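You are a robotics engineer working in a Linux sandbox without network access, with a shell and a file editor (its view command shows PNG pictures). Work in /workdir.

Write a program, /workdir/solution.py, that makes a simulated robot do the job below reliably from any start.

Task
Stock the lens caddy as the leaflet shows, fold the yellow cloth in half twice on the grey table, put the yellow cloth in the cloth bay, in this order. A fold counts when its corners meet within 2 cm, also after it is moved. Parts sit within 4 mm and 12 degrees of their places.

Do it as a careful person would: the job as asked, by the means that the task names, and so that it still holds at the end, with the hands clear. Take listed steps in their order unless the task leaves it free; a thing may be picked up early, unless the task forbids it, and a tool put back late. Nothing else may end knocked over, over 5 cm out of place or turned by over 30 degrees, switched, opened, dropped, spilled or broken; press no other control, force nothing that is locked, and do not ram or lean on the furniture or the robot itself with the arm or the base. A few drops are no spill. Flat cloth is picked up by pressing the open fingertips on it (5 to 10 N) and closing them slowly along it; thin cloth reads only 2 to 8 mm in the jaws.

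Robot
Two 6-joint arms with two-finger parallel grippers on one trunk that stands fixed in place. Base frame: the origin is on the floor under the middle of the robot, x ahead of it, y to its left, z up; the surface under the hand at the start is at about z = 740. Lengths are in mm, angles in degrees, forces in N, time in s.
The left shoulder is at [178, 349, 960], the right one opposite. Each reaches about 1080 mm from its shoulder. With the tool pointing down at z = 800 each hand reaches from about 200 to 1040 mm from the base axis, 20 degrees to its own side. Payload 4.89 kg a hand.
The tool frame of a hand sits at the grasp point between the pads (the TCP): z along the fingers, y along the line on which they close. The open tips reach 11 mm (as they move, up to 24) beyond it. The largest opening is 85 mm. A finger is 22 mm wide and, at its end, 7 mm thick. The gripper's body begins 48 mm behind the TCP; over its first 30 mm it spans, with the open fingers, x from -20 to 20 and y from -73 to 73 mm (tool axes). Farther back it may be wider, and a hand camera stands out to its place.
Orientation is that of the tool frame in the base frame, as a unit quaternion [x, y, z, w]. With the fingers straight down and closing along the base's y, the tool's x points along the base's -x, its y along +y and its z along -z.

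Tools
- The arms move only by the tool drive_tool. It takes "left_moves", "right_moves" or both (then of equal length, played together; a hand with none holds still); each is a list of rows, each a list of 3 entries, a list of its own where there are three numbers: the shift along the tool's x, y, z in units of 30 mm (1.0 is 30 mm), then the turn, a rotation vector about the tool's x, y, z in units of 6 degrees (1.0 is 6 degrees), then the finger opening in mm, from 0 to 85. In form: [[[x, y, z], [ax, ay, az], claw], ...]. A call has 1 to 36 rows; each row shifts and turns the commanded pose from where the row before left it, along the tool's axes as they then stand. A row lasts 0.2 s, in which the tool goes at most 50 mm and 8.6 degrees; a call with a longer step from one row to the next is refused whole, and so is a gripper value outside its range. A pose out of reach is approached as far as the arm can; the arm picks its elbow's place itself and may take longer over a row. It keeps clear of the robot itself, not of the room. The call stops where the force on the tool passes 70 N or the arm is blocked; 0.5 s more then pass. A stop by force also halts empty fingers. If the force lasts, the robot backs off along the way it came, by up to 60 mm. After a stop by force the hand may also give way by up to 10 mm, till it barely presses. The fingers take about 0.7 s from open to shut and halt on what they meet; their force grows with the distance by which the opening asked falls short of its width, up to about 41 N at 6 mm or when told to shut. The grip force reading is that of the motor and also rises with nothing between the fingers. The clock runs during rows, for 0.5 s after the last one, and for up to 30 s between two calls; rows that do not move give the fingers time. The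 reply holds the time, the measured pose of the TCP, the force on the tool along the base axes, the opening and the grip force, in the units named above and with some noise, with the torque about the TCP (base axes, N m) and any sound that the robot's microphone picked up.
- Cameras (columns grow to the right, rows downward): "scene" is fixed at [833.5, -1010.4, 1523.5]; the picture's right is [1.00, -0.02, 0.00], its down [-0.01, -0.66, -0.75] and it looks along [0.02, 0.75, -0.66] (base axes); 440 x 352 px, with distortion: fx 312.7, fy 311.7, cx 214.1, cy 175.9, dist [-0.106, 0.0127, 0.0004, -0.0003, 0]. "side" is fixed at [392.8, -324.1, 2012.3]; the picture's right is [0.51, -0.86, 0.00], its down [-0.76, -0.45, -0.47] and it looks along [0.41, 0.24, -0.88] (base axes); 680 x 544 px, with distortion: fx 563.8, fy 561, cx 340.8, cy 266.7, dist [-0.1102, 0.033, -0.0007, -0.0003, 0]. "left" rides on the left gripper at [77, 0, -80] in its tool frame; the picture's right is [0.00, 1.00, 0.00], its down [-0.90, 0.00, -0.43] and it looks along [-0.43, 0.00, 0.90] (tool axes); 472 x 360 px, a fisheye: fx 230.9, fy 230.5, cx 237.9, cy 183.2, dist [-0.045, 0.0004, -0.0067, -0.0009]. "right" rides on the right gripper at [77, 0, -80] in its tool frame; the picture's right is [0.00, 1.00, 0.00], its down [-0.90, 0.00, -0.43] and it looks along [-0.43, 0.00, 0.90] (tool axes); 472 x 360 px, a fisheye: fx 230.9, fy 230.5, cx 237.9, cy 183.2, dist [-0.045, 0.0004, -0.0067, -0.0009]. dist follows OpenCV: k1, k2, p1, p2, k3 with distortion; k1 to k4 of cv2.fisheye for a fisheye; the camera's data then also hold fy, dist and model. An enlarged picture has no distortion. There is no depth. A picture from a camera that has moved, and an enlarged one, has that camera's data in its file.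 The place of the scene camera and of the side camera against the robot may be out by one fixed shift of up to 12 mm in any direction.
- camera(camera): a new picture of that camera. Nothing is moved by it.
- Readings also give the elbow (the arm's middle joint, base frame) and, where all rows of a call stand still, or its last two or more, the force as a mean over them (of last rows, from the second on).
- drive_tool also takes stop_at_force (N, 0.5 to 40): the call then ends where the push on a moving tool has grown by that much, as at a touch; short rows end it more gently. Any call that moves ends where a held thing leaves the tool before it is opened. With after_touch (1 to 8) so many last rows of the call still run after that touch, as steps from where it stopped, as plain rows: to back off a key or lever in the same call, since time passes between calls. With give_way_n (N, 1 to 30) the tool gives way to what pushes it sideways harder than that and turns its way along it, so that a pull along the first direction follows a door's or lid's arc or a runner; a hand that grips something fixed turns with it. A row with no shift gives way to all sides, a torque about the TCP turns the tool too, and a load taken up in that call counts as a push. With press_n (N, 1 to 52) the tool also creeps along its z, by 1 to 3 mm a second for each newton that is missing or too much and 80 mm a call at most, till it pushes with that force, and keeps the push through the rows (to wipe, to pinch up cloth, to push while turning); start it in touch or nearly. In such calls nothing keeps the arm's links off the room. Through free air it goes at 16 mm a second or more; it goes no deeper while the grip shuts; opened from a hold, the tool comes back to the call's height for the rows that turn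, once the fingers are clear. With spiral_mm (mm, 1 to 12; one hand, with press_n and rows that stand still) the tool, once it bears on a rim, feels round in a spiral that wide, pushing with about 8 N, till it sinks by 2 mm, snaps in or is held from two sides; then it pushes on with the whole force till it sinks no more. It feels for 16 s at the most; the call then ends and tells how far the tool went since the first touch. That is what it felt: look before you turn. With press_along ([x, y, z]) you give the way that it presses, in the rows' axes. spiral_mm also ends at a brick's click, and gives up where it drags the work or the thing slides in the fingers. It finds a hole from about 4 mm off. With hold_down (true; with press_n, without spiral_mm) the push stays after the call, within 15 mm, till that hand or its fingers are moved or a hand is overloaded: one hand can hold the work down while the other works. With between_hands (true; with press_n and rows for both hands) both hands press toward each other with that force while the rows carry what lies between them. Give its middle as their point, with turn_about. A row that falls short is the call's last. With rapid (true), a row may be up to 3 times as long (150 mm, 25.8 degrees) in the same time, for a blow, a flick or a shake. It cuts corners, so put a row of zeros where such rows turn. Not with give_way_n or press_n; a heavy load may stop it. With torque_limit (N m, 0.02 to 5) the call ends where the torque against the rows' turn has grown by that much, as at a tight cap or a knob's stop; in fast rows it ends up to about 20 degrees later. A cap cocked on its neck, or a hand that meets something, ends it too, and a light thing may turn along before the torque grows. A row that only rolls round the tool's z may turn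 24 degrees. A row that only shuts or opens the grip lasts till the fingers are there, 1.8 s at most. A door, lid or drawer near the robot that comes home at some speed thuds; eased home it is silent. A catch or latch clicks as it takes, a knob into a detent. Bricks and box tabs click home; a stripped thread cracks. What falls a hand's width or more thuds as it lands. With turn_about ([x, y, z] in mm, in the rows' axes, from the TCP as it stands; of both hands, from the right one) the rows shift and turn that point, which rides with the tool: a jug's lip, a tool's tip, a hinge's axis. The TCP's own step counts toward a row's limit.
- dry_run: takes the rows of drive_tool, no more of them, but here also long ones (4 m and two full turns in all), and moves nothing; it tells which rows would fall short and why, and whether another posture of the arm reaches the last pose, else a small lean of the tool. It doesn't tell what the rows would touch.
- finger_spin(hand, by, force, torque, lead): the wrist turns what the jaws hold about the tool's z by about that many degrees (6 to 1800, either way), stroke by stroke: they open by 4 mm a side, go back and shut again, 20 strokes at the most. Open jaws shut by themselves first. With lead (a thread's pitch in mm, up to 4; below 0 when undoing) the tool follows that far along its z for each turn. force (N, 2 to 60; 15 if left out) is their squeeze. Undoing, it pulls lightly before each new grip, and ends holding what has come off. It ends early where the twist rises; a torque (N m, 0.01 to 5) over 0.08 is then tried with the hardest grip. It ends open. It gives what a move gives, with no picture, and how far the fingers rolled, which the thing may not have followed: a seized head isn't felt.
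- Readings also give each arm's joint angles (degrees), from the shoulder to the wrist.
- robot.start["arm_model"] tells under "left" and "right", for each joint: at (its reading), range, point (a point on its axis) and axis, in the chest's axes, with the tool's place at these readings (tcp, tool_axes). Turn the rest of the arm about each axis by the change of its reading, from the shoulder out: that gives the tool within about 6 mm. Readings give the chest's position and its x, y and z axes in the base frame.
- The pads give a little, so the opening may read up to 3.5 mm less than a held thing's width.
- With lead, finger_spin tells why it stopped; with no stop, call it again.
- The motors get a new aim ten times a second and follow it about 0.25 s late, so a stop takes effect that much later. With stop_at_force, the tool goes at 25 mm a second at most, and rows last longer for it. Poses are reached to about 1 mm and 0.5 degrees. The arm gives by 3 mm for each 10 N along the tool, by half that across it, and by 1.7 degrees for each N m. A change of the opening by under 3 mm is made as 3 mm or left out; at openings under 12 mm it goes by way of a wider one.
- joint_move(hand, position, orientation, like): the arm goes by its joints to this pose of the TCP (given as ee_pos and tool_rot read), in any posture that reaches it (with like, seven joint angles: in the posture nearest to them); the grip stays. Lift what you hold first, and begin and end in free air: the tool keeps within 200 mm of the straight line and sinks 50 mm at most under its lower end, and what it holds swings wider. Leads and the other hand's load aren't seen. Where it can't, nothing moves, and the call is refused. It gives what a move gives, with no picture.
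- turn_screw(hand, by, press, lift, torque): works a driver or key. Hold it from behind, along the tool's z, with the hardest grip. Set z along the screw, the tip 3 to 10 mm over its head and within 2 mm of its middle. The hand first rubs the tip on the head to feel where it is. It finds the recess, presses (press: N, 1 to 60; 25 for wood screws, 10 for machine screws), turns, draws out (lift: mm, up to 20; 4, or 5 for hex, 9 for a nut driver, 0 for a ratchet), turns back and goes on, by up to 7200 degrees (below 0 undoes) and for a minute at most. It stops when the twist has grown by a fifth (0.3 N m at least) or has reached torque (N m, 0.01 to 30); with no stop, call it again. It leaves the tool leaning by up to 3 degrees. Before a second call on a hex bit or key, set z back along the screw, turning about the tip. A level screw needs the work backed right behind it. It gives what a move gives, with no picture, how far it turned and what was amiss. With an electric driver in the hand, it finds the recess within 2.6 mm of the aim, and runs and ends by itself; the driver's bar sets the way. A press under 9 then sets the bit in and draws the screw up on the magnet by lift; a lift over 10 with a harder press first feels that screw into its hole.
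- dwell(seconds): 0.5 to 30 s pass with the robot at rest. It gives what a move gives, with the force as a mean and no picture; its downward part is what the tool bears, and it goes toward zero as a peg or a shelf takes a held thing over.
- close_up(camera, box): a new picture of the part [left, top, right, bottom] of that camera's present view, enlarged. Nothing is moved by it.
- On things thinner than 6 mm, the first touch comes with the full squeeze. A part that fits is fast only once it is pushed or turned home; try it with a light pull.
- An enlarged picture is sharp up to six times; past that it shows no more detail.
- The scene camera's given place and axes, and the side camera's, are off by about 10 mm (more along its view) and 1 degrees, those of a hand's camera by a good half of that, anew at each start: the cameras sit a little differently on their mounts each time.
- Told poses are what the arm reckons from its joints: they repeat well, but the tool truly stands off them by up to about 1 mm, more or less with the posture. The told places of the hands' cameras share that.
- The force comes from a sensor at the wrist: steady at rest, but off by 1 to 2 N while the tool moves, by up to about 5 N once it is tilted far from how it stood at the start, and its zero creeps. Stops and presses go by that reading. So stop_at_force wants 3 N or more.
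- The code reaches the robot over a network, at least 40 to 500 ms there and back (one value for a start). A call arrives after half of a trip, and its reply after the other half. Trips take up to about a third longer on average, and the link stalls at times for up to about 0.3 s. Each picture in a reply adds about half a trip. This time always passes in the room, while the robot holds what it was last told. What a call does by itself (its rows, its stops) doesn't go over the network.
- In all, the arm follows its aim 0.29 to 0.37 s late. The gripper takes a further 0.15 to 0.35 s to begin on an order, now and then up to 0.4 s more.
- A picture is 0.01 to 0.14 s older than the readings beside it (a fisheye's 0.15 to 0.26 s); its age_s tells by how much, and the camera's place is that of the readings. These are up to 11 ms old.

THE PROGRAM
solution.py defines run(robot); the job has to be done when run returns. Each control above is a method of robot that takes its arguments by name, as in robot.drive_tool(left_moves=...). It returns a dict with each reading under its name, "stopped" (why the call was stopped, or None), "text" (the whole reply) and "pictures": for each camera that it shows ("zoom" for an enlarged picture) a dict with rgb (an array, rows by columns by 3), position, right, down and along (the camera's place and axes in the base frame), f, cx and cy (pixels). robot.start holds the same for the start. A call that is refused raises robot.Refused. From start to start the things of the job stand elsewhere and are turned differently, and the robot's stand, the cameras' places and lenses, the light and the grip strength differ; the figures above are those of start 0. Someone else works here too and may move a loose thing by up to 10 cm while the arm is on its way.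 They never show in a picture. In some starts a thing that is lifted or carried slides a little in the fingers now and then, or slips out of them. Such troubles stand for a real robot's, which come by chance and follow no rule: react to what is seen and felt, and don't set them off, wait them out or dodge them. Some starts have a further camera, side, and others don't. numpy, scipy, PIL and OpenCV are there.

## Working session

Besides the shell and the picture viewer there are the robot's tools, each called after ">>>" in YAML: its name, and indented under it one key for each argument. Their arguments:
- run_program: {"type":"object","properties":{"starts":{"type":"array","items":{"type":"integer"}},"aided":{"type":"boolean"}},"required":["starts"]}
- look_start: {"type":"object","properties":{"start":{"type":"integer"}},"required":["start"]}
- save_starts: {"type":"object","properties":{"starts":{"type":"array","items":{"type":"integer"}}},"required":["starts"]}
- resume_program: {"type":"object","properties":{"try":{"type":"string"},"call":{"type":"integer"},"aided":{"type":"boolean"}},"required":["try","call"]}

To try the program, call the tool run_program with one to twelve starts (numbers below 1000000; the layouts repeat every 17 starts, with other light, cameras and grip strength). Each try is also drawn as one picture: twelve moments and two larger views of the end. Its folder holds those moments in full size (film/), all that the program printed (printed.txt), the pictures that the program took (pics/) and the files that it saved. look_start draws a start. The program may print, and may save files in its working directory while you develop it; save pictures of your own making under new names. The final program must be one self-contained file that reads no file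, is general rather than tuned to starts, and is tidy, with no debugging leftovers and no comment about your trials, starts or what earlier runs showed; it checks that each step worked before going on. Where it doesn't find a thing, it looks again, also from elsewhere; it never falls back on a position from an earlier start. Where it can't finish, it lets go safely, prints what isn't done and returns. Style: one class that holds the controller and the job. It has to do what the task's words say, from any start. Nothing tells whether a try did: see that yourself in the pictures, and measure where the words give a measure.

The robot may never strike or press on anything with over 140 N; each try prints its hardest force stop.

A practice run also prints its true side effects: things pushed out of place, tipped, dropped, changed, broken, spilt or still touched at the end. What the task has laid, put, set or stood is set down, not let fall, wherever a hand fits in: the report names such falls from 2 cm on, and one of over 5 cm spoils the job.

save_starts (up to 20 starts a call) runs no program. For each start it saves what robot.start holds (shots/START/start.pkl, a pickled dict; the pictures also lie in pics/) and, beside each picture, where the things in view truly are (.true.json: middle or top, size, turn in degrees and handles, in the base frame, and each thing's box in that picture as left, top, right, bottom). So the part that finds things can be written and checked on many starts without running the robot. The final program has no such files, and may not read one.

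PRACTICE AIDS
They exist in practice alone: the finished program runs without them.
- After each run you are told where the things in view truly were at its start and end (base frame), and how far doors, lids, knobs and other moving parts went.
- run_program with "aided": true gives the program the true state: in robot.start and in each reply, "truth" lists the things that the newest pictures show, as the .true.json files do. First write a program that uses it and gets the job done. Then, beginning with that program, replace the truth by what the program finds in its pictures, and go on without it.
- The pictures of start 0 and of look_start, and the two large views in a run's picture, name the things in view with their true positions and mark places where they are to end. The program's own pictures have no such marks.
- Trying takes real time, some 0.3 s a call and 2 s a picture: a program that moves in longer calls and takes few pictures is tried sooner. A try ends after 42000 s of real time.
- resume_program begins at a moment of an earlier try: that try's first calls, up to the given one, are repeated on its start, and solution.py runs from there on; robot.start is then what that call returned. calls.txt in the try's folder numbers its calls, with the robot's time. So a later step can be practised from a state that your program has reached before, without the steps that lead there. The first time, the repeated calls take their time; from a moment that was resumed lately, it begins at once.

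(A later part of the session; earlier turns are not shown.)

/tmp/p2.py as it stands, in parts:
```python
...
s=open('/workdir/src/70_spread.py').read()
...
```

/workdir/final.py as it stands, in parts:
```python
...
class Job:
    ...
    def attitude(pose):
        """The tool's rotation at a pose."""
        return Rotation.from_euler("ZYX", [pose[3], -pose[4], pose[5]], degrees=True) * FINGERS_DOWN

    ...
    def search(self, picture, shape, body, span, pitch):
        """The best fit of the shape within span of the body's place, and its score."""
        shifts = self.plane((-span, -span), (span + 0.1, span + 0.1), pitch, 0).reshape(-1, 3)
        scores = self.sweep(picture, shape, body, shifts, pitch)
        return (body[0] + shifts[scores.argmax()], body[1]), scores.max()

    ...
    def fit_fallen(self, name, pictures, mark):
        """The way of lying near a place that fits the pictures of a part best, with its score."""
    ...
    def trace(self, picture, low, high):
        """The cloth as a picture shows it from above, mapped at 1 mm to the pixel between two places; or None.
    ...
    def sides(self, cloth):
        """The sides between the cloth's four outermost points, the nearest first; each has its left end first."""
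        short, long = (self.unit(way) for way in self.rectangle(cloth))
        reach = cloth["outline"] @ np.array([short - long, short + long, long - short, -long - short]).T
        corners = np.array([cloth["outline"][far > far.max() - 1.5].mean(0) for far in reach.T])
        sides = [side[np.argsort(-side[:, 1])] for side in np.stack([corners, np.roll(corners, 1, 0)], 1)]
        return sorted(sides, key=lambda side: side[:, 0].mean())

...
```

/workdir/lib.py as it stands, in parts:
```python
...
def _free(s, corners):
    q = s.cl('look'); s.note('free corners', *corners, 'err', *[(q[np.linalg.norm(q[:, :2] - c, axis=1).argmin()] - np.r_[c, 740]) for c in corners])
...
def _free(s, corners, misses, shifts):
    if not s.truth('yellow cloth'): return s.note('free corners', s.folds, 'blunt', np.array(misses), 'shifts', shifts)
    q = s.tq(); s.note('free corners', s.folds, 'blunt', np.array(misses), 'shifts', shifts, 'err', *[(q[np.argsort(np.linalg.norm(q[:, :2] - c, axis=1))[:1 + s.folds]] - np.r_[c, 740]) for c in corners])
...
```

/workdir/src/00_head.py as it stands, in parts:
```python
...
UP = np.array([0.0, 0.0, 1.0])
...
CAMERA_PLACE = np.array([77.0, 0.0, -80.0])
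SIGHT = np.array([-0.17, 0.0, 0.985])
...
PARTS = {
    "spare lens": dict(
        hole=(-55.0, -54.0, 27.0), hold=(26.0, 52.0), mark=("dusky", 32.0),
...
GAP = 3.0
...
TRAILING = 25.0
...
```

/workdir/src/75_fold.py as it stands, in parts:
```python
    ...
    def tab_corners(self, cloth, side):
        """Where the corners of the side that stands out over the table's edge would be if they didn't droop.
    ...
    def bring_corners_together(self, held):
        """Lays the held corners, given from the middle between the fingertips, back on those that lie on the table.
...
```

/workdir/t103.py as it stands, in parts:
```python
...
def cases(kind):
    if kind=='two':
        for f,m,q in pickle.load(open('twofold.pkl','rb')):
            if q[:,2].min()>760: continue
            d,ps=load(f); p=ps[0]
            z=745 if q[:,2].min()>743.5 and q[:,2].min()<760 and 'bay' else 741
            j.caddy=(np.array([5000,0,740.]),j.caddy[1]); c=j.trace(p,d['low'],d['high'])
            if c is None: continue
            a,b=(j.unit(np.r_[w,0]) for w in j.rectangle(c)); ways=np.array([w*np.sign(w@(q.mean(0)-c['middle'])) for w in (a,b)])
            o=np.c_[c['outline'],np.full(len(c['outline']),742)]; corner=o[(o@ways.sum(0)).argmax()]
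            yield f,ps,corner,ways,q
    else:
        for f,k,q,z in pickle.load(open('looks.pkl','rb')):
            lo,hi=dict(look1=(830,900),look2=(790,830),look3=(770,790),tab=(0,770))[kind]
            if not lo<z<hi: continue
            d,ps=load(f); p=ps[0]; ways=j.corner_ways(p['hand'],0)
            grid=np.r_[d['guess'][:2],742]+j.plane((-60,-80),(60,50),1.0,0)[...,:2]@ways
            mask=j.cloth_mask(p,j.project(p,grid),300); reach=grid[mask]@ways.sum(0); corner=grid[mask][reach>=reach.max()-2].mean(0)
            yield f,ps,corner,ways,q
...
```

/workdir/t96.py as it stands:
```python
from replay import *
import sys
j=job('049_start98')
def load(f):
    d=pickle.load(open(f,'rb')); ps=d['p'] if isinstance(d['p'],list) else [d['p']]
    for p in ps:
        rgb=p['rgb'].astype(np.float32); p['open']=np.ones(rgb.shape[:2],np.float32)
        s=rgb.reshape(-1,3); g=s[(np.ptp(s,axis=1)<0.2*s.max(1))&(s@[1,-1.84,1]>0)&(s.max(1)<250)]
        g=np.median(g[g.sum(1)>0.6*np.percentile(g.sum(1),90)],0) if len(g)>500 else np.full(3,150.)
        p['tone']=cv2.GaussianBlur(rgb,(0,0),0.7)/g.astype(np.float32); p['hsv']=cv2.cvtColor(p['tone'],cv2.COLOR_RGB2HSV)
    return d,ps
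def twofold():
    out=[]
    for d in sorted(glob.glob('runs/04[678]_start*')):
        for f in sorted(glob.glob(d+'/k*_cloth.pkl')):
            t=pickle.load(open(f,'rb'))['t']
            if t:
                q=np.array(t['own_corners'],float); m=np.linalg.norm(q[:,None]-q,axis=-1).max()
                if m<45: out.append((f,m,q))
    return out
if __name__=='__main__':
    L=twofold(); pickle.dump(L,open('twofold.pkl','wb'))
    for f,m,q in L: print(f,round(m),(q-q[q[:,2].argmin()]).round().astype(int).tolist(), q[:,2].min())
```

```bash
cd /workdir; cat > t110.py <<'EOF'
from t103 import *
import time
L=pickle.load(open('looks.pkl','rb'))
j.loud=0
for f,k,q,z in [x for x in L if 830<x[3]<900][8:14]:
    n=int(re.search(r'k(\d+)_',f).group(1)); d,ps=load(f); hand=ps[0]['hand']; n0=n-2*(hand=='right')
    fs=[f.replace('k%03d'%n,'k%03d'%(n0+2*i)) for i in range(6)]
    if not all(map(os.path.exists,fs)): continue
    D=[load(x) for x in fs]; it=iter(D)
    j.look=lambda hand,*a: next(it)[1][0]
    g=np.array([D[0][0]['guess'],D[1][0]['guess']])
    held=np.array([[-15.,(g[0]-g[1])[1]/2,0],[-15.,-(g[0]-g[1])[1]/2,0]])
    j.table[0][0]=g[:,0].mean()-15-TRAILING; j.station=(np.array([0,g[:,1].mean(),0]),0.0,0.0)
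    j.folds=1; j.open_heading=90 if hand=='left' else 270; j.steps=[]
    j.carry=lambda *s,**o: print('  carry',s[-1][0].round(1),round(s[-1][1],1)) or True
    print(f,hand,q.round().tolist()); print(j.bring_corners_together(held))
# fold 1 and the tab
fs=sorted(glob.glob('runs/048_start84/k*_free.pkl')); D=[load(x) for x in fs]; it=iter(D)
j.look=lambda hand,*a: next(it)[1][0]
d,ps=load('runs/048_start84/k164_cloth.pkl'); j.ground=lambda x:740.; c=j.trace(ps[0],d['low'],d['high']); side=j.sides(c)[0]
j.table[0][0]=side[:,0].mean()+20; cor=j.tab_corners(c,side); print(cor)
j.folds=0; j.station=(np.array([0,cor[:,1].mean(),0]),0.0,0.0)
print(j.bring_corners_together(cor-[j.table[0][0],cor[:,1].mean(),740]+[GAP,0,0]))
j=job('049_start98'); name='spare lens'
ps=[pic(j,n,'left') for n in (174,176,178)]
mark=ps[0]['pose'][:3]+j.attitude(ps[0]['pose']).apply(280*SIGHT+CAMERA_PLACE)
t=time.time(); s,b=j.fit_fallen(name,ps,mark); print(s,b[0].round(),b[1].apply(UP).round(2),time.time()-t)
print(j.fit_fallen(name,[],mark))
EOF
python3 t110.py
```

```text
runs/047_start72/k122_free.pkl left [[451.0, 16.0, 741.0], [449.0, 4.0, 742.0]]
  carry [478.2 -56.3 793. ] -9.4
  carry [463.3 -53.2 753. ] -7.8
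  carry [462.3 -52.  753. ] -8.2
True
runs/047_start74/k116_free.pkl left [[595.0, -111.0, 743.0], [597.0, -109.0, 742.0]]
  carry [ 629.3 -174.9  793. ] -3.6
  carry [ 612.6 -172.8  753. ] -3.6
  carry [ 612.2 -172.   753. ] -4.1
True
runs/047_start75/k171_free.pkl left [[443.0, -10.0, 744.0], [445.0, -7.0, 741.0]]
  carry [478.3 -74.  793. ] -6.2
  carry [458.5 -73.4 753. ] -7.8
  carry [459.1 -72.3 753. ] -6.7
True
runs/047_start78/k103_free.pkl left [[543.0, 5.0, 742.0], [547.0, 15.0, 741.0]]
  carry [574.8 -55.7 793. ] -8.2
  carry [559.4 -51.7 753. ] -8.5
  carry [559.4 -50.7 753. ] -7.7
True
runs/047_start79/k119_free.pkl left [[543.0, -176.0, 742.0], [541.0, -176.0, 743.0]]
  carry [ 578.8 -237.8  793. ] -1.2
  carry [ 561.3 -236.6  753. ] -3.3
  carry [ 560.9 -236.9  753. ] -3.7
True
runs/047_start80/k153_free.pkl left [[594.0, -172.0, 749.0], [598.0, -163.0, 741.0]]
  carry [ 624.5 -233.7  793. ] -6.7
  carry [ 609.8 -230.7  753. ] -5.5
  carry [ 609.5 -230.3  753. ] -5.6
True
[[ 482.88438742   67.77668206  740.        ]
 [ 484.64579325 -179.92921076  740.        ]]
  carry [590.4 -66.2 790. ] 3.0
  carry [573.5 -68.2 750. ] 1.2
  carry [571.9 -69.3 750. ] -0.0
True
0.26850305549472075 [780. 267. 787.] [-1.   -0.04 -0.  ] 8.933116912841797
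(0, None)
```

```bash
cd /workdir; cp -r src src_old_1320; python3 strip.py && cp final.py solution.py && cp final.py final_050.py && python3 -c "import ast;ast.parse(open('solution.py').read())" && diff final_049.py final_050.py | head -230
```

```text
2616 lines; 0 over 120; longest 120
128a129,130
> # The corners of the folded cloth may be seen to lie this far apart: the picture doesn't show all of it.
> MOST_GAPE = 14.0
170a173
>         self.searches = 0
996c999
<             if self.go_see(mark, 280, turn, lean):
---
>             if self.go_see(mark, 280, turn + self.slant / 2, lean):
997a1001,1005
>         score, body = self.fit_fallen(name, pictures, mark)
>         return body if score > 0.22 - 0.02 * self.searches else None
> 
>     def fit_fallen(self, name, pictures, mark):
>         """The way of lying near a place that fits the pictures of a part best, with its score."""
1001a1010,1014
>         rough, fine = self.rate(name, pictures, guesses, 16, 4.0)[:16], []
>         for _, (foot, rotation) in rough:
>             near = [(foot + lift * UP, self.turn(by) * rotation) for lift in (-3, 0, 3) for by in (-5, 0, 5)]
>             fine += self.rate(name, pictures, near, 6, 1.5)[:1]
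>         fine.sort(key=lambda entry: -entry[0])
1003,1009c1016,1022
<         for _, body in self.rate(name, pictures, guesses, 16, 4.0)[:10]:
<             for reach in (5.0, 3.0, 1.5, 1.0):
<                 matches = [self.match(picture, shape, body, reach) for picture in pictures]
<                 body, quality = self.solve(matches, body, [5, 5, 5, 8, 8, 0], body[1])
<             fits += [(score * quality, body) for score, _ in self.rate(name, pictures, [body], 0, 1.5)]
<         score, body = max(fits, key=lambda fit: fit[0], default=(0, None))
<         return body if score > 0.22 else None
---
>         for found, reaches in ((rough[:10], (5.0, 3.0, 1.5, 1.0)), (fine[:8], (2.5, 1.5, 1.0))):
>             for _, body in found:
>                 for reach in reaches:
>                     matches = [self.match(picture, shape, body, reach) for picture in pictures]
>                     body, quality = self.solve(matches, body, [5, 5, 5, 8, 8, 0], body[1])
>                 fits += [(score * quality, body) for score, _ in self.rate(name, pictures, [body], 0, 1.5)]
>         return max(fits, key=lambda fit: fit[0], default=(0, None))
1434c1447,1448
<         for attempt in range(10):
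---
>         self.searches = 0
>         for attempt in range(14):
1438a1453
>             self.searches = 0 if name in self.parts else self.searches + 1
1440c1455
<                 if attempt > 1:
---
>                 if self.searches > 3:
1553c1568
<                     eye=picture["eye"])
---
>                     picture=picture)
1618a1634,1661
>     def stagger(self, picture, corner, ways):
>         """The two ends of hems that lie farthest apart at a corner of the folded cloth, whose ways out are given.
> 
>         A lower layer that stands out shows as a step in the outline, an upper one that falls short as a line.
>         """
>         ends = [corner]
>         for outward in (ways, ways[::-1]):
>             grid = corner - self.plane((-25, -20), (45, 45), 0.25, 0)[..., :2] @ outward
>             pixels = self.project(picture, grid)
>             mask = self.cloth_mask(picture, pixels, 8000)
>             if mask is None:
>                 continue
>             front = np.where(mask.any(0), mask.argmax(0), len(mask) - 1)
>             hem = ndimage.gaussian_filter1d(front / 4, 1.5)
>             rises = -np.diff([np.roll(hem, by) for by in (12, 4, -4, -12)], axis=0)
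>             steps = rises[1] - np.maximum(rises[0], rises[2]).clip(0)
>             shade = np.log(self.sample(picture["tone"], pixels)[..., :2].mean(-1) + 0.1)
>             inner = ndimage.binary_erosion(mask, iterations=7)
>             contrast = np.dstack([ndimage.gaussian_filter(shade, 2.2, order=(0, order)) for order in (1, 2)])
>             contrast = np.tanh(contrast / (6 * np.median(np.abs(contrast[inner]), 0) + 1e-6)) * inner[..., None]
>             starts = np.c_[np.arange(len(front)), ndimage.maximum_filter1d(front, 17)]
>             runs = [np.outer(np.arange(8, 56, 2), [slant, 1]) for slant in np.linspace(-0.4, 0.4, 21)]
>             lines = np.linalg.norm(self.sample(contrast, starts[:, None, None] + runs).mean(2), axis=-1).max(1)
>             for score, least in ((steps, 0.9), (lines, 0.95)):
>                 found = (score == ndimage.maximum_filter1d(score, 21)) & (score > least) & (front < 160)
>                 ends += [grid[front[column + 6], column] for column in 80 + np.flatnonzero(found[80:192])]
>         return np.array(max(product(ends, ends), key=lambda pair: np.linalg.norm(pair[0] - pair[1])))
> 
2267c2310
<         Returns where on the table it appears, the cloth's points round it, and the camera's place.
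---
>         Returns where on the table it appears, the cloth's points round it, and the picture.
2277c2320
<         return corner, grid[mask], picture["eye"]
---
>         return corner, grid[mask], picture
2284c2327
<         edge, corners = self.table[0][0], []
---
>         edge, above, corners = self.table[0][0], cloth["picture"]["eye"], []
2289,2290c2332,2334
<             rays = np.array([np.r_[mapped, TABLE_Z + 2] - cloth["eye"], view[2] - view[0]])
<             x, y, z = view[2] - np.linalg.lstsq(rays.T, view[2] - cloth["eye"], rcond=None)[0][1] * rays[1]
---
>             eye = view[2]["eye"]
>             rays = np.array([np.r_[mapped, TABLE_Z + 2] - above, eye - view[0]])
>             x, y, z = eye - np.linalg.lstsq(rays.T, eye - above, rcond=None)[0][1] * rays[1]
2314c2358
<         self.open_heading = self.open_heading + self.station[1] if self.folds else 180.0
---
>         self.open_heading = 180 + self.station[1] - 45 * self.folds * self.open_side()
2318a2363,2366
>     def open_side(self):
>         """1 if the cloth's own corners lie on its left, -1 if on its right."""
>         return 1 if self.wrap(self.open_heading) > 0 else -1
> 
2325,2326c2373,2375
<         # A cloth that is folded once has its own corners only on its open side.
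<         shares = 0.5 + self.folds * np.sign(np.sin(np.radians(self.open_heading))) * np.array([0.5, -0.5])
---
>         # A cloth that is folded once has its own corners only on its open side, two in a pair.
>         shares, pair = 0.5 + self.folds * self.open_side() * np.array([0.5, -0.5]), np.zeros((2, 3))
>         bias = np.array([1.0, 1.5 * self.open_side(), 1.0] if self.folds else [-2.0, 0.0, -2.0])
2337c2386,2391
<             meeting = shares @ (free - self.turn(heading).apply(held)) + [2 * self.folds, 0, 3 * self.folds - 2]
---
>             corner, _, picture = views[shares.argmax()]
>             if self.folds and way is FOLD_BACK:
>                 pair = self.stagger(picture, corner, self.corner_ways(HANDS[shares.argmax()], heading))
>                 flaws.append(np.linalg.norm(pair[0] - pair[1]))
>             inward = pair.mean(0) - pair[np.linalg.norm(pair - corner, axis=1).argmin()]
>             meeting = shares @ (free - self.turn(heading).apply(held)) + inward + bias
2345,2346c2399,2400
<         # That shifts the layers of a cloth that is folded once, so it will have to be laid out anew.
<         self.tries += MOST_TRIES if self.folds == 1 else 1
---
>         # That shifts the layers of a folded cloth, so it will have to be laid out anew.
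>         self.tries += MOST_TRIES if self.folds else 1
2365a2420,2434
>     def gape(self, cloth):
>         """How far apart the four corners of the twice folded cloth are seen to lie, beside and over each other."""
>         ways = np.array([self.unit(np.r_[way, 0]) for way in self.rectangle(cloth)])
>         ways *= np.sign(ways @ self.turn(self.open_heading).apply(AROUND[0]))[:, None]
>         outline = np.insert(cloth["outline"], 2, cloth["middle"][2], axis=1)
>         corner = outline[np.argmax(outline @ ways.sum(0))]
>         pair = self.stagger(cloth["picture"], corner, ways)
>         near = (np.linalg.norm(cloth["grid"] - corner, axis=-1) < 12) & (cloth["depth"] > 0)
>         return np.hypot(np.linalg.norm(pair[0] - pair[1]), max(0.0, np.percentile(cloth["height"][near], 75)))
> 
>     def neat(self, cloth):
>         """Whether the cloth lies folded as well as it has to. In the bay its outline may be a little less even."""
>         return (self.misfit(cloth) < 1 + 0.25 * self.stowed + self.slack()
>                 and (self.folds == 1 or self.gape(cloth) < MOST_GAPE * (1 + self.slack())))
> 
2371c2440
<         aside = 20 * np.sin(np.radians(self.open_heading))
---
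>         aside = 20 * self.open_side()
2403a2473
>         self.open_heading += self.station[1]
2469c2539
<             if self.stowed or self.misfit(cloth) > 1 + self.slack():
---
>             if self.stowed or not self.neat(cloth):
2495c2565
<             if self.stowed and self.folds == 2 and self.in_bay(cloth) and self.misfit(cloth) < 1.25 + self.slack():
---
>             if self.stowed and self.folds == 2 and self.in_bay(cloth) and self.neat(cloth):
```

>>> run_program:
  starts: [108,109,110,111,112,113,114,115,116,117,118,119]

```text
start 108: the program ran to its end; ended at 1910 s after 909 calls; force stops 0; side effects: none; picture: runs/051_start108/film.png
truly, at the start (base frame, mm): lens caddy middle [796.0, 157.0, 754.0], turned -172.0 degrees; spare lens middle [637.0, 132.0, 761.0], turned -7.0 degrees; air blower middle [623.0, 394.0, 789.0], turned 94.0 degrees; wipes tin middle [688.0, 397.0, 768.0], turned -44.0 degrees; lens fluid bottle middle [644.0, -67.0, 780.0], turned -44.0 degrees; swab tube middle [584.0, 309.0, 778.0], turned -124.0 degrees; lens brush middle [648.0, 236.0, 778.0], turned -86.0 degrees; inspection torch middle [809.0, 433.0, 777.0], turned 118.0 degrees; yellow cloth middle [737.0, -190.0, 755.0], its own corners [[704.0, -82.0, 742.0], [724.0, -172.0, 741.0], [808.0, -261.0, 741.0], [763.0, -157.0, 741.0]], 26% lying open; grey table top [799.0, -105.0, 740.0], turned -90.0 degrees; cloth bay top [806.0, 89.0, 744.0], turned -172.0 degrees
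truly, at the end (base frame, mm): lens caddy middle [796.0, 157.0, 754.0], turned -172.0 degrees; spare lens middle [842.0, 218.0, 765.0], turned 3.0 degrees; air blower middle [779.0, 209.0, 793.0], turned 76.0 degrees; wipes tin middle [725.0, 202.0, 772.0], turned -61.0 degrees; lens fluid bottle middle [841.0, 289.0, 784.0], turned -2.0 degrees; swab tube middle [794.0, 282.0, 782.0], turned -107.0 degrees; lens brush middle [752.0, 276.0, 782.0], turned -94.0 degrees; inspection torch middle [711.0, 270.0, 781.0], turned 116.0 degrees; yellow cloth middle [812.0, 82.0, 748.0], its own corners [[758.0, 16.0, 760.0], [759.0, 18.0, 745.0], [763.0, 24.0, 754.0], [756.0, 16.0, 745.0]], 26% lying open; grey table top [799.0, -105.0, 740.0], turned -90.0 degrees; cloth bay top [806.0, 89.0, 744.0], turned -172.0 degrees
The job is done.

start 109: the program ran to its end; ended at 1639 s after 707 calls; force stops 0; side effects: none; picture: runs/051_start109/film.png
truly, at the start (base frame, mm): lens caddy middle [692.0, 111.0, 754.0], turned -92.0 degrees; spare lens middle [551.0, -91.0, 761.0], turned 45.0 degrees; air blower middle [458.0, 265.0, 789.0], turned -65.0 degrees; wipes tin middle [638.0, 314.0, 768.0], turned 55.0 degrees; lens fluid bottle middle [461.0, 137.0, 780.0], turned -122.0 degrees; swab tube middle [527.0, 275.0, 778.0], turned -165.0 degrees; lens brush middle [764.0, 288.0, 778.0], turned -108.0 degrees; inspection torch middle [660.0, -79.0, 777.0], turned -178.0 degrees; yellow cloth middle [564.0, -240.0, 756.0], its own corners [[543.0, -126.0, 741.0], [549.0, -217.0, 741.0], [615.0, -322.0, 741.0], [656.0, -252.0, 741.0]], 29% lying open; grey table top [649.0, -205.0, 740.0], turned -90.0 degrees; cloth bay top [761.0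, 109.0, 744.0], turned -92.0 degrees; leaflet middle [793.0, -575.0, 873.0], turned -90.0 degrees
truly, at the end (base frame, mm): lens caddy middle [691.0, 111.0, 754.0], turned -92.0 degrees; spare lens middle [639.0, 169.0, 765.0], turned 8.0 degrees; air blower middle [637.0, 103.0, 793.0], turned -110.0 degrees; wipes tin middle [636.0, 50.0, 772.0], turned -9.0 degrees; lens fluid bottle middle [569.0, 179.0, 784.0], turned 167.0 degrees; swab tube middle [567.0, 130.0, 782.0], turned 140.0 degrees; lens brush middle [567.0, 88.0, 782.0], turned 142.0 degrees; inspection torch middle [566.0, 47.0, 781.0], turned 147.0 degrees; yellow cloth middle [754.0, 114.0, 749.0], its own corners [[705.0, 48.0, 745.0], [724.0, 84.0, 745.0], [699.0, 47.0, 756.0], [704.0, 49.0, 745.0]], 26% lying open; grey table top [649.0, -205.0, 740.0], turned -90.0 degrees; cloth bay top [760.0, 109.0, 744.0], turned -92.0 degrees; leaflet middle [793.0, -575.0, 873.0], turned -90.0 degrees
The job is done.

start 110: the program ran to its end; ended at 1307 s after 683 calls; force stops 0; side effects: care torch on the floor; picture: runs/051_start110/film.png
truly, at the start (base frame, mm): lens caddy middle [745.0, 207.0, 754.0], turned -112.0 degrees; spare lens middle [653.0, 470.0, 761.0], turned 120.0 degrees; air blower middle [487.0, 166.0, 789.0], turned -125.0 degrees; wipes tin middle [543.0, 401.0, 768.0], turned 8.0 degrees; lens fluid bottle middle [776.0, 454.0, 780.0], turned 22.0 degrees; swab tube middle [502.0, 342.0, 778.0], turned 29.0 degrees; lens brush middle [866.0, 415.0, 778.0], turned -115.0 degrees; inspection torch middle [492.0, 289.0, 777.0], turned 46.0 degrees; yellow cloth middle [603.0, -133.0, 758.0], its own corners [[613.0, -10.0, 742.0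], [615.0, -103.0, 741.0], [648.0, -240.0, 741.0], [520.0, -163.0, 741.0]], 25% lying open; grey table top [699.0, -55.0, 740.0], turned -90.0 degrees; cloth bay top [809.0, 180.0, 744.0], turned -112.0 degrees
truly, at the end (base frame, mm): lens caddy middle [745.0, 207.0, 754.0], turned -112.0 degrees; spare lens middle [716.0, 277.0, 765.0], turned 152.0 degrees; air blower middle [692.0, 219.0, 793.0], turned -90.0 degrees; wipes tin middle [670.0, 168.0, 772.0], turned 33.0 degrees; lens fluid bottle middle [655.0, 313.0, 784.0], turned 53.0 degrees; swab tube middle [636.0, 269.0, 782.0], turned -71.0 degrees; lens brush middle [620.0, 229.0, 782.0], turned -70.0 degrees; inspection torch middle [262.0, 255.0, 10.0], turned 45.0 degrees; yellow cloth middle [805.0, 186.0, 748.0], its own corners [[733.0, 149.0, 745.0], [726.0, 156.0, 745.0], [727.0, 151.0, 747.0], [729.0, 150.0, 745.0]], 26% lying open; grey table top [699.0, -55.0, 740.0], turned -90.0 degrees; cloth bay top [809.0, 180.0, 744.0], turned -112.0 degrees
Not done: the inspection torch is not in its hole

start 111: the program ran to its end; ended at 3877 s after 1673 calls; force stops 0; side effects: none; picture: runs/051_start111/film.png
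truly, at the start (base frame, mm): lens caddy middle [741.0, 45.0, 754.0], turned -82.0 degrees; spare lens middle [555.0, -159.0, 761.0], turned -163.0 degrees; air blower middle [729.0, 277.0, 789.0], turned -51.0 degrees; wipes tin middle [707.0, 208.0, 768.0], turned 20.0 degrees; lens fluid bottle middle [884.0, 200.0, 780.0], turned -97.0 degrees; swab tube middle [534.0, 224.0, 778.0], turned 165.0 degrees; lens brush middle [479.0, 201.0, 778.0], turned -29.0 degrees; inspection torch middle [831.0, 240.0, 777.0], turned 28.0 degrees; yellow cloth middle [624.0, -297.0, 754.0], its own corners [[562.0, -198.0, 743.0], [619.0, -264.0, 741.0], [725.0, -345.0, 741.0], [615.0, -261.0, 762.0]], 25% lying open; grey table top [699.0, -205.0, 740.0], turned -90.0 degrees; cloth bay top [809.0, 54.0, 744.0], turned -82.0 degrees; leaflet middle [843.0, -575.0, 873.0], turned -90.0 degrees
truly, at the end (base frame, mm): lens caddy middle [741.0, 43.0, 754.0], turned -82.0 degrees; spare lens middle [680.0, 92.0, 765.0], turned -109.0 degrees; air blower middle [689.0, 27.0, 793.0], turned -91.0 degrees; wipes tin middle [696.0, -28.0, 772.0], turned -27.0 degrees; lens fluid bottle middle [609.0, 90.0, 784.0], turned -44.0 degrees; swab tube middle [616.0, 43.0, 782.0], turned 129.0 degrees; lens brush middle [621.0, 0.0, 782.0], turned 66.0 degrees; inspection torch middle [627.0, -41.0, 781.0], turned -27.0 degrees; yellow cloth middle [809.0, 46.0, 748.0], its own corners [[750.0, 96.0, 752.0], [741.0, 97.0, 757.0], [738.0, 95.0, 760.0], [745.0, 101.0, 745.0]], 26% lying open; grey table top [699.0, -205.0, 740.0], turned -90.0 degrees; cloth bay top [809.0, 52.0, 744.0], turned -82.0 degrees
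fold_and_stow stopped: the cloth could not be folded neatly
fold_and_stow stopped: the cloth could not be folded neatly
fold_and_stow stopped: the cloth could not be folded neatly
Not done: the cloth is not in its bay

start 112: the program ran to its end; ended at 888 s after 477 calls; force stops 0; side effects: none; picture: runs/051_start112/film.png
truly, at the start (base frame, mm): lens caddy middle [810.0, 168.0, 754.0], turned -91.0 degrees; spare lens middle [570.0, -39.0, 761.0], turned -64.0 degrees; air blower middle [569.0, 117.0, 789.0], turned 112.0 degrees; wipes tin middle [643.0, 316.0, 768.0], turned -83.0 degrees; lens fluid bottle middle [573.0, 295.0, 780.0], turned -93.0 degrees; swab tube middle [794.0, 305.0, 778.0], turned -14.0 degrees; lens brush middle [850.0, 316.0, 778.0], turned -38.0 degrees; inspection torch middle [705.0, 337.0, 777.0], turned 134.0 degrees; yellow cloth middle [666.0, -228.0, 755.0], its own corners [[668.0, -102.0, 741.0], [694.0, -197.0, 741.0], [715.0, -318.0, 741.0], [608.0, -253.0, 767.0]], 23% lying open; grey table top [749.0, -155.0, 740.0], turned -90.0 degrees; cloth bay top [879.0, 166.0, 744.0], turned -91.0 degrees
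truly, at the end (base frame, mm): lens caddy middle [810.0, 168.0, 754.0], turned -91.0 degrees; spare lens middle [758.0, 225.0, 765.0], turned -98.0 degrees; air blower middle [756.0, 160.0, 793.0], turned 80.0 degrees; wipes tin middle [754.0, 105.0, 772.0], turned -145.0 degrees; lens fluid bottle middle [689.0, 235.0, 784.0], turned 167.0 degrees; swab tube middle [686.0, 185.0, 782.0], turned -74.0 degrees; lens brush middle [686.0, 143.0, 782.0], turned 28.0 degrees; inspection torch middle [684.0, 103.0, 781.0], turned 64.0 degrees; yellow cloth middle [879.0, 169.0, 747.0], its own corners [[820.0, 106.0, 747.0], [819.0, 110.0, 745.0], [813.0, 110.0, 748.0], [829.0, 107.0, 747.0]], 26% lying open; grey table top [749.0, -155.0, 740.0], turned -90.0 degrees; cloth bay top [879.0, 166.0, 744.0], turned -91.0 degrees
The job is done.

start 113: the program ran to its end; ended at 2034 s after 1051 calls; force stops 0; side effects: none; picture: runs/051_start113/film.png
truly, at the start (base frame, mm): lens caddy middle [810.0, 74.0, 754.0], turned 164.0 degrees; spare lens middle [598.0, -78.0, 761.0], turned -15.0 degrees; air blower middle [614.0, 99.0, 789.0], turned -22.0 degrees; wipes tin middle [591.0, 219.0, 768.0], turned 26.0 degrees; lens fluid bottle middle [780.0, 347.0, 780.0], turned -44.0 degrees; swab tube middle [570.0, 320.0, 778.0], turned 78.0 degrees; lens brush middle [842.0, 306.0, 778.0], turned -110.0 degrees; inspection torch middle [709.0, 349.0, 777.0], turned 149.0 degrees; yellow cloth middle [720.0, -227.0, 756.0], its own corners [[699.0, -112.0, 742.0], [712.0, -198.0, 741.0], [811.0, -301.0, 741.0], [659.0, -239.0, 741.0]], 26% lying open; grey table top [749.0, -155.0, 740.0], turned -90.0 degrees; cloth bay top [791.0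, 7.0, 744.0], turned 164.0 degrees; leaflet middle [894.0, -526.0, 873.0], turned -89.0 degrees
truly, at the end (base frame, mm): lens caddy middle [810.0, 74.0, 754.0], turned 164.0 degrees; spare lens middle [877.0, 111.0, 765.0], turned 9.0 degrees; air blower middle [815.0, 129.0, 793.0], turned -16.0 degrees; wipes tin middle [762.0, 143.0, 772.0], turned 22.0 degrees; lens fluid bottle middle [904.0, 176.0, 784.0], turned -56.0 degrees; swab tube middle [858.0, 188.0, 782.0], turned 67.0 degrees; lens brush middle [817.0, 201.0, 782.0], turned -147.0 degrees; inspection torch middle [778.0, 212.0, 781.0], turned 137.0 degrees; yellow cloth middle [794.0, 1.0, 748.0], its own corners [[717.0, -41.0, 755.0], [721.0, -43.0, 745.0], [721.0, -41.0, 750.0], [719.0, -39.0, 754.0]], 26% lying open; grey table top [749.0, -155.0, 740.0], turned -90.0 degrees; cloth bay top [791.0, 7.0, 744.0], turned 164.0 degrees
The job is done.

start 114: the program ran to its end; ended at 1018 s after 491 calls; force stops 0; side effects: none; picture: runs/051_start114/film.png
truly, at the start (base frame, mm): lens caddy middle [828.0, 34.0, 754.0], turned -146.0 degrees; spare lens middle [610.0, -14.0, 761.0], turned -55.0 degrees; air blower middle [614.0, 171.0, 789.0], turned 38.0 degrees; wipes tin middle [817.0, 260.0, 768.0], turned -158.0 degrees; lens fluid bottle middle [666.0, 324.0, 780.0], turned -62.0 degrees; swab tube middle [774.0, 315.0, 778.0], turned -155.0 degrees; lens brush middle [699.0, 277.0, 778.0], turned -174.0 degrees; inspection torch middle [840.0, 316.0, 777.0], turned 9.0 degrees; yellow cloth middle [770.0, -277.0, 756.0], its own corners [[749.0, -162.0, 742.0], [762.0, -248.0, 741.0], [861.0, -351.0, 741.0], [709.0, -289.0, 741.0]], 26%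 lying open; grey table top [799.0, -205.0, 740.0], turned -90.0 degrees; cloth bay top [867.0, -23.0, 744.0], turned -146.0 degrees
truly, at the end (base frame, mm): lens caddy middle [829.0, 34.0, 754.0], turned -146.0 degrees; spare lens middle [844.0, 110.0, 765.0], turned -21.0 degrees; air blower middle [789.0, 73.0, 793.0], turned 44.0 degrees; wipes tin middle [745.0, 42.0, 772.0], turned -95.0 degrees; lens fluid bottle middle [811.0, 173.0, 784.0], turned -14.0 degrees; swab tube middle [771.0, 145.0, 782.0], turned -109.0 degrees; lens brush middle [735.0, 121.0, 782.0], turned -156.0 degrees; inspection torch middle [702.0, 99.0, 781.0], turned 22.0 degrees; yellow cloth middle [870.0, -19.0, 747.0], its own corners [[786.0, -15.0, 745.0], [786.0, -5.0, 745.0], [784.0, -6.0, 747.0], [787.0, -6.0, 747.0]], 27% lying open; grey table top [799.0, -205.0, 740.0], turned -90.0 degrees; cloth bay top [867.0, -23.0, 744.0], turned -146.0 degrees
The job is done.

start 115: the program ran to its end; ended at 1285 s after 666 calls; force stops 0; side effects: none; picture: runs/051_start115/film.png
truly, at the start (base frame, mm): lens caddy middle [849.0, 214.0, 754.0], turned -86.0 degrees; spare lens middle [620.0, 156.0, 761.0], turned -5.0 degrees; air blower middle [842.0, 9.0, 789.0], turned 160.0 degrees; wipes tin middle [877.0, 406.0, 768.0], turned -119.0 degrees; lens fluid bottle middle [691.0, -8.0, 780.0], turned -122.0 degrees; swab tube middle [812.0, 375.0, 778.0], turned 122.0 degrees; lens brush middle [603.0, 360.0, 778.0], turned 131.0 degrees; inspection torch middle [570.0, 284.0, 777.0], turned 117.0 degrees; yellow cloth middle [721.0, -200.0, 753.0], its own corners [[715.0, -86.0, 742.0], [739.0, -167.0, 741.0], [782.0, -283.0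, 741.0], [691.0, -196.0, 769.0]], 23% lying open; grey table top [799.0, -105.0, 740.0], turned -90.0 degrees; cloth bay top [918.0, 220.0, 744.0], turned -86.0 degrees
truly, at the end (base frame, mm): lens caddy middle [849.0, 215.0, 754.0], turned -86.0 degrees; spare lens middle [792.0, 267.0, 765.0], turned -54.0 degrees; air blower middle [795.0, 201.0, 793.0], turned 132.0 degrees; wipes tin middle [800.0, 147.0, 772.0], turned -178.0 degrees; lens fluid bottle middle [720.0, 270.0, 784.0], turned -180.0 degrees; swab tube middle [725.0, 221.0, 782.0], turned 60.0 degrees; lens brush middle [728.0, 178.0, 782.0], turned 23.0 degrees; inspection torch middle [730.0, 138.0, 781.0], turned 55.0 degrees; yellow cloth middle [916.0, 224.0, 747.0], its own corners [[867.0, 154.0, 748.0], [864.0, 161.0, 755.0], [863.0, 167.0, 763.0], [867.0, 155.0, 747.0]], 26% lying open; grey table top [799.0, -105.0, 740.0], turned -90.0 degrees; cloth bay top [918.0, 220.0, 744.0], turned -86.0 degrees
The job is done.

start 116: the program ran to its end; ended at 887 s after 445 calls; force stops 0; side effects: none; picture: runs/051_start116/film.png
truly, at the start (base frame, mm): lens caddy middle [804.0, 162.0, 754.0], turned -87.0 degrees; spare lens middle [812.0, -44.0, 761.0], turned -108.0 degrees; air blower middle [720.0, 374.0, 789.0], turned 106.0 degrees; wipes tin middle [624.0, 15.0, 768.0], turned -72.0 degrees; lens fluid bottle middle [725.0, 303.0, 780.0], turned 89.0 degrees; swab tube middle [870.0, 364.0, 778.0], turned 82.0 degrees; lens brush middle [971.0, 359.0, 778.0], turned -106.0 degrees; inspection torch middle [601.0, 266.0, 777.0], turned -4.0 degrees; yellow cloth middle [731.0, -234.0, 753.0], its own corners [[719.0, -114.0, 742.0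], [738.0, -202.0, 741.0], [779.0, -333.0, 741.0], [797.0, -212.0, 742.0]], 31% lying open; grey table top [799.0, -155.0, 740.0], turned -90.0 degrees; cloth bay top [873.0, 166.0, 744.0], turned -87.0 degrees
truly, at the end (base frame, mm): lens caddy middle [804.0, 162.0, 754.0], turned -87.0 degrees; spare lens middle [747.0, 215.0, 765.0], turned -151.0 degrees; air blower middle [750.0, 150.0, 793.0], turned 16.0 degrees; wipes tin middle [753.0, 95.0, 772.0], turned -114.0 degrees; lens fluid bottle middle [677.0, 221.0, 784.0], turned 2.0 degrees; swab tube middle [680.0, 172.0, 782.0], turned 26.0 degrees; lens brush middle [683.0, 129.0, 782.0], turned -44.0 degrees; inspection torch middle [683.0, 89.0, 781.0], turned -69.0 degrees; yellow cloth middle [874.0, 164.0, 750.0], its own corners [[815.0, 99.0, 748.0], [832.0, 99.0, 745.0], [817.0, 104.0, 754.0], [819.0, 102.0, 748.0]], 26% lying open; grey table top [799.0, -155.0, 740.0], turned -90.0 degrees; cloth bay top [873.0, 166.0, 744.0], turned -87.0 degrees
The job is done.

start 117: the program ran to its end; ended at 2771 s after 1265 calls; force stops 0; side effects: none; picture: runs/051_start117/film.png
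truly, at the start (base frame, mm): lens caddy middle [850.0, 51.0, 754.0], turned -180.0 degrees; spare lens middle [681.0, -86.0, 761.0], turned -4.0 degrees; air blower middle [814.0, 274.0, 789.0], turned 100.0 degrees; wipes tin middle [603.0, -16.0, 768.0], turned -131.0 degrees; lens fluid bottle middle [943.0, 252.0, 780.0], turned 32.0 degrees; swab tube middle [688.0, 279.0, 778.0], turned -106.0 degrees; lens brush middle [590.0, 44.0, 778.0], turned -153.0 degrees; inspection torch middle [1009.0, 258.0, 777.0], turned 54.0 degrees; yellow cloth middle [770.0, -277.0, 756.0], its own corners [[749.0, -162.0, 742.0], [762.0, -248.0, 741.0], [861.0, -351.0, 741.0], [709.0, -289.0, 741.0]], 26% lying open; grey table top [799.0, -205.0, 740.0], turned -90.0 degrees; cloth bay top [850.0, -18.0, 744.0], turned -180.0 degrees
truly, at the end (base frame, mm): lens caddy middle [850.0, 51.0, 754.0], turned -180.0 degrees; spare lens middle [905.0, 105.0, 765.0], turned 13.0 degrees; air blower middle [840.0, 105.0, 793.0], turned 89.0 degrees; wipes tin middle [786.0, 105.0, 772.0], turned -117.0 degrees; lens fluid bottle middle [913.0, 175.0, 784.0], turned 57.0 degrees; swab tube middle [865.0, 176.0, 782.0], turned -93.0 degrees; lens brush middle [823.0, 175.0, 782.0], turned -147.0 degrees; inspection torch middle [782.0, 175.0, 781.0], turned 46.0 degrees; yellow cloth middle [855.0, -11.0, 748.0], its own corners [[797.0, 46.0, 756.0], [800.0, 50.0, 749.0], [790.0, 48.0, 747.0], [807.0, 34.0, 754.0]], 27% lying open; grey table top [799.0, -205.0, 740.0], turned -90.0 degrees; cloth bay top [850.0, -18.0, 744.0], turned -180.0 degrees
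The job is done.

start 118: the program ran to its end; ended at 1141 s after 500 calls; force stops 0; side effects: none; picture: runs/051_start118/film.png
truly, at the start (base frame, mm): lens caddy middle [754.0, 225.0, 754.0], turned -79.0 degrees; spare lens middle [754.0, 0.0, 761.0], turned -90.0 degrees; air blower middle [630.0, 28.0, 789.0], turned 76.0 degrees; wipes tin middle [539.0, 305.0, 768.0], turned 178.0 degrees; lens fluid bottle middle [583.0, 388.0, 780.0], turned -85.0 degrees; swab tube middle [848.0, 399.0, 778.0], turned 71.0 degrees; lens brush middle [676.0, 447.0, 778.0], turned 105.0 degrees; inspection torch middle [772.0, 377.0, 777.0], turned 88.0 degrees; yellow cloth middle [655.0, -180.0, 756.0], its own corners [[628.0, -82.0, 741.0], [621.0, -166.0, 741.0], [731.0, -279.0, 741.0], [585.0, -177.0, 741.0]], 29% lying open; grey table top [749.0, -105.0, 740.0], turned -90.0 degrees; cloth bay top [822.0, 239.0, 744.0], turned -79.0 degrees
truly, at the end (base frame, mm): lens caddy middle [754.0, 225.0, 754.0], turned -79.0 degrees; spare lens middle [691.0, 269.0, 765.0], turned -130.0 degrees; air blower middle [704.0, 205.0, 793.0], turned 62.0 degrees; wipes tin middle [714.0, 152.0, 772.0], turned 124.0 degrees; lens fluid bottle middle [620.0, 264.0, 784.0], turned -180.0 degrees; swab tube middle [630.0, 216.0, 782.0], turned 15.0 degrees; lens brush middle [638.0, 174.0, 782.0], turned 0.0 degrees; inspection torch middle [646.0, 135.0, 781.0], turned 27.0 degrees; yellow cloth middle [827.0, 241.0, 748.0], its own corners [[895.0, 189.0, 753.0], [894.0, 190.0, 759.0], [894.0, 187.0, 746.0], [889.0, 186.0, 747.0]], 26% lying open; grey table top [749.0, -105.0, 740.0], turned -90.0 degrees; cloth bay top [822.0, 239.0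, 744.0], turned -79.0 degrees
The job is done.

start 119: the program ran to its end; ended at 1366 s after 680 calls; force stops 0; side effects: none; picture: runs/051_start119/film.png
truly, at the start (base frame, mm): lens caddy middle [888.0, 132.0, 754.0], turned -106.0 degrees; spare lens middle [679.0, 311.0, 761.0], turned 109.0 degrees; air blower middle [642.0, 235.0, 789.0], turned 8.0 degrees; wipes tin middle [851.0, 449.0, 768.0], turned 130.0 degrees; lens fluid bottle middle [952.0, 482.0, 780.0], turned 16.0 degrees; swab tube middle [1010.0, 310.0, 778.0], turned 74.0 degrees; lens brush middle [784.0, 340.0, 778.0], turned 14.0 degrees; inspection torch middle [857.0, 318.0, 777.0], turned 77.0 degrees; yellow cloth middle [820.0, -127.0, 756.0], its own corners [[799.0, -12.0, 742.0], [812.0, -98.0, 741.0], [911.0, -201.0, 741.0], [759.0, -139.0, 741.0]], 26% lying open; grey table top [849.0, -55.0, 740.0], turned -90.0 degrees; cloth bay top [955.0, 113.0, 744.0], turned -106.0 degrees
truly, at the end (base frame, mm): lens caddy middle [888.0, 132.0, 754.0], turned -106.0 degrees; spare lens middle [851.0, 199.0, 765.0], turned 160.0 degrees; air blower middle [833.0, 137.0, 793.0], turned -47.0 degrees; wipes tin middle [819.0, 84.0, 772.0], turned 43.0 degrees; lens fluid bottle middle [786.0, 226.0, 784.0], turned 99.0 degrees; swab tube middle [773.0, 180.0, 782.0], turned 114.0 degrees; lens brush middle [762.0, 140.0, 782.0], turned -112.0 degrees; inspection torch middle [750.0, 100.0, 781.0], turned -10.0 degrees; yellow cloth middle [951.0, 111.0, 747.0], its own corners [[913.0, 188.0, 754.0], [914.0, 189.0, 748.0], [914.0, 188.0, 747.0], [909.0, 185.0, 754.0]], 26% lying open; grey table top [849.0, -55.0, 740.0], turned -90.0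 degrees; cloth bay top [955.0, 113.0, 744.0], turned -106.0 degrees
The job is done.
```

```bash
cd /workdir; cmp solution.py final_050.py && echo same; ls runs | tail -14; ls runs/051_start110 runs/051_start110/film; ls runs/051_start110/pics | wc -l; cat runs/051_start110/printed.txt
```

```text
same
049_start98
049_start99
051_start108
051_start109
051_start110
051_start111
051_start112
051_start113
051_start114
051_start115
051_start116
051_start117
051_start118
051_start119
runs/051_start110:
calls.txt
film
film.png
pics
printed.txt
solution.py

runs/051_start110/film:
00_0s.png
01_38s.png
02_90s.png
03_147s.png
04_209s.png
05_289s.png
06_456s.png
07_626s.png
08_819s.png
09_964s.png
10_1130s.png
11_1307s.png
518
Not done: the inspection torch is not in its hole
```

>>> save_starts:
  starts: [108,109,110,111,112,113,114,115,116,117,118,119]

```text
shots/108: start.pkl, pics/000_scene.true.json, pics/000_right.true.json, pics/000_left.true.json, pics/000_side.true.json
shots/109: start.pkl, pics/000_scene.true.json, pics/000_right.true.json, pics/000_left.true.json, pics/000_side.true.json
shots/110: start.pkl, pics/000_scene.true.json, pics/000_right.true.json, pics/000_left.true.json, pics/000_side.true.json
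shots/111: start.pkl, pics/000_scene.true.json, pics/000_right.true.json, pics/000_left.true.json, pics/000_side.true.json
shots/112: start.pkl, pics/000_scene.true.json, pics/000_right.true.json, pics/000_left.true.json, pics/000_side.true.json
shots/113: start.pkl, pics/000_scene.true.json, pics/000_right.true.json, pics/000_left.true.json, pics/000_side.true.json
shots/114: start.pkl, pics/000_scene.true.json, pics/000_right.true.json, pics/000_left.true.json, pics/000_side.true.json
shots/115: start.pkl, pics/000_scene.true.json, pics/000_right.true.json, pics/000_left.true.json, pics/000_side.true.json
shots/116: start.pkl, pics/000_scene.true.json, pics/000_right.true.json, pics/000_left.true.json, pics/000_side.true.json
shots/117: start.pkl, pics/000_scene.true.json, pics/000_right.true.json, pics/000_left.true.json, pics/000_side.true.json
shots/118: start.pkl, pics/000_scene.true.json, pics/000_right.true.json, pics/000_left.true.json, pics/000_side.true.json
shots/119: start.pkl, pics/000_scene.true.json, pics/000_right.true.json, pics/000_left.true.json, pics/000_side.true.json
```

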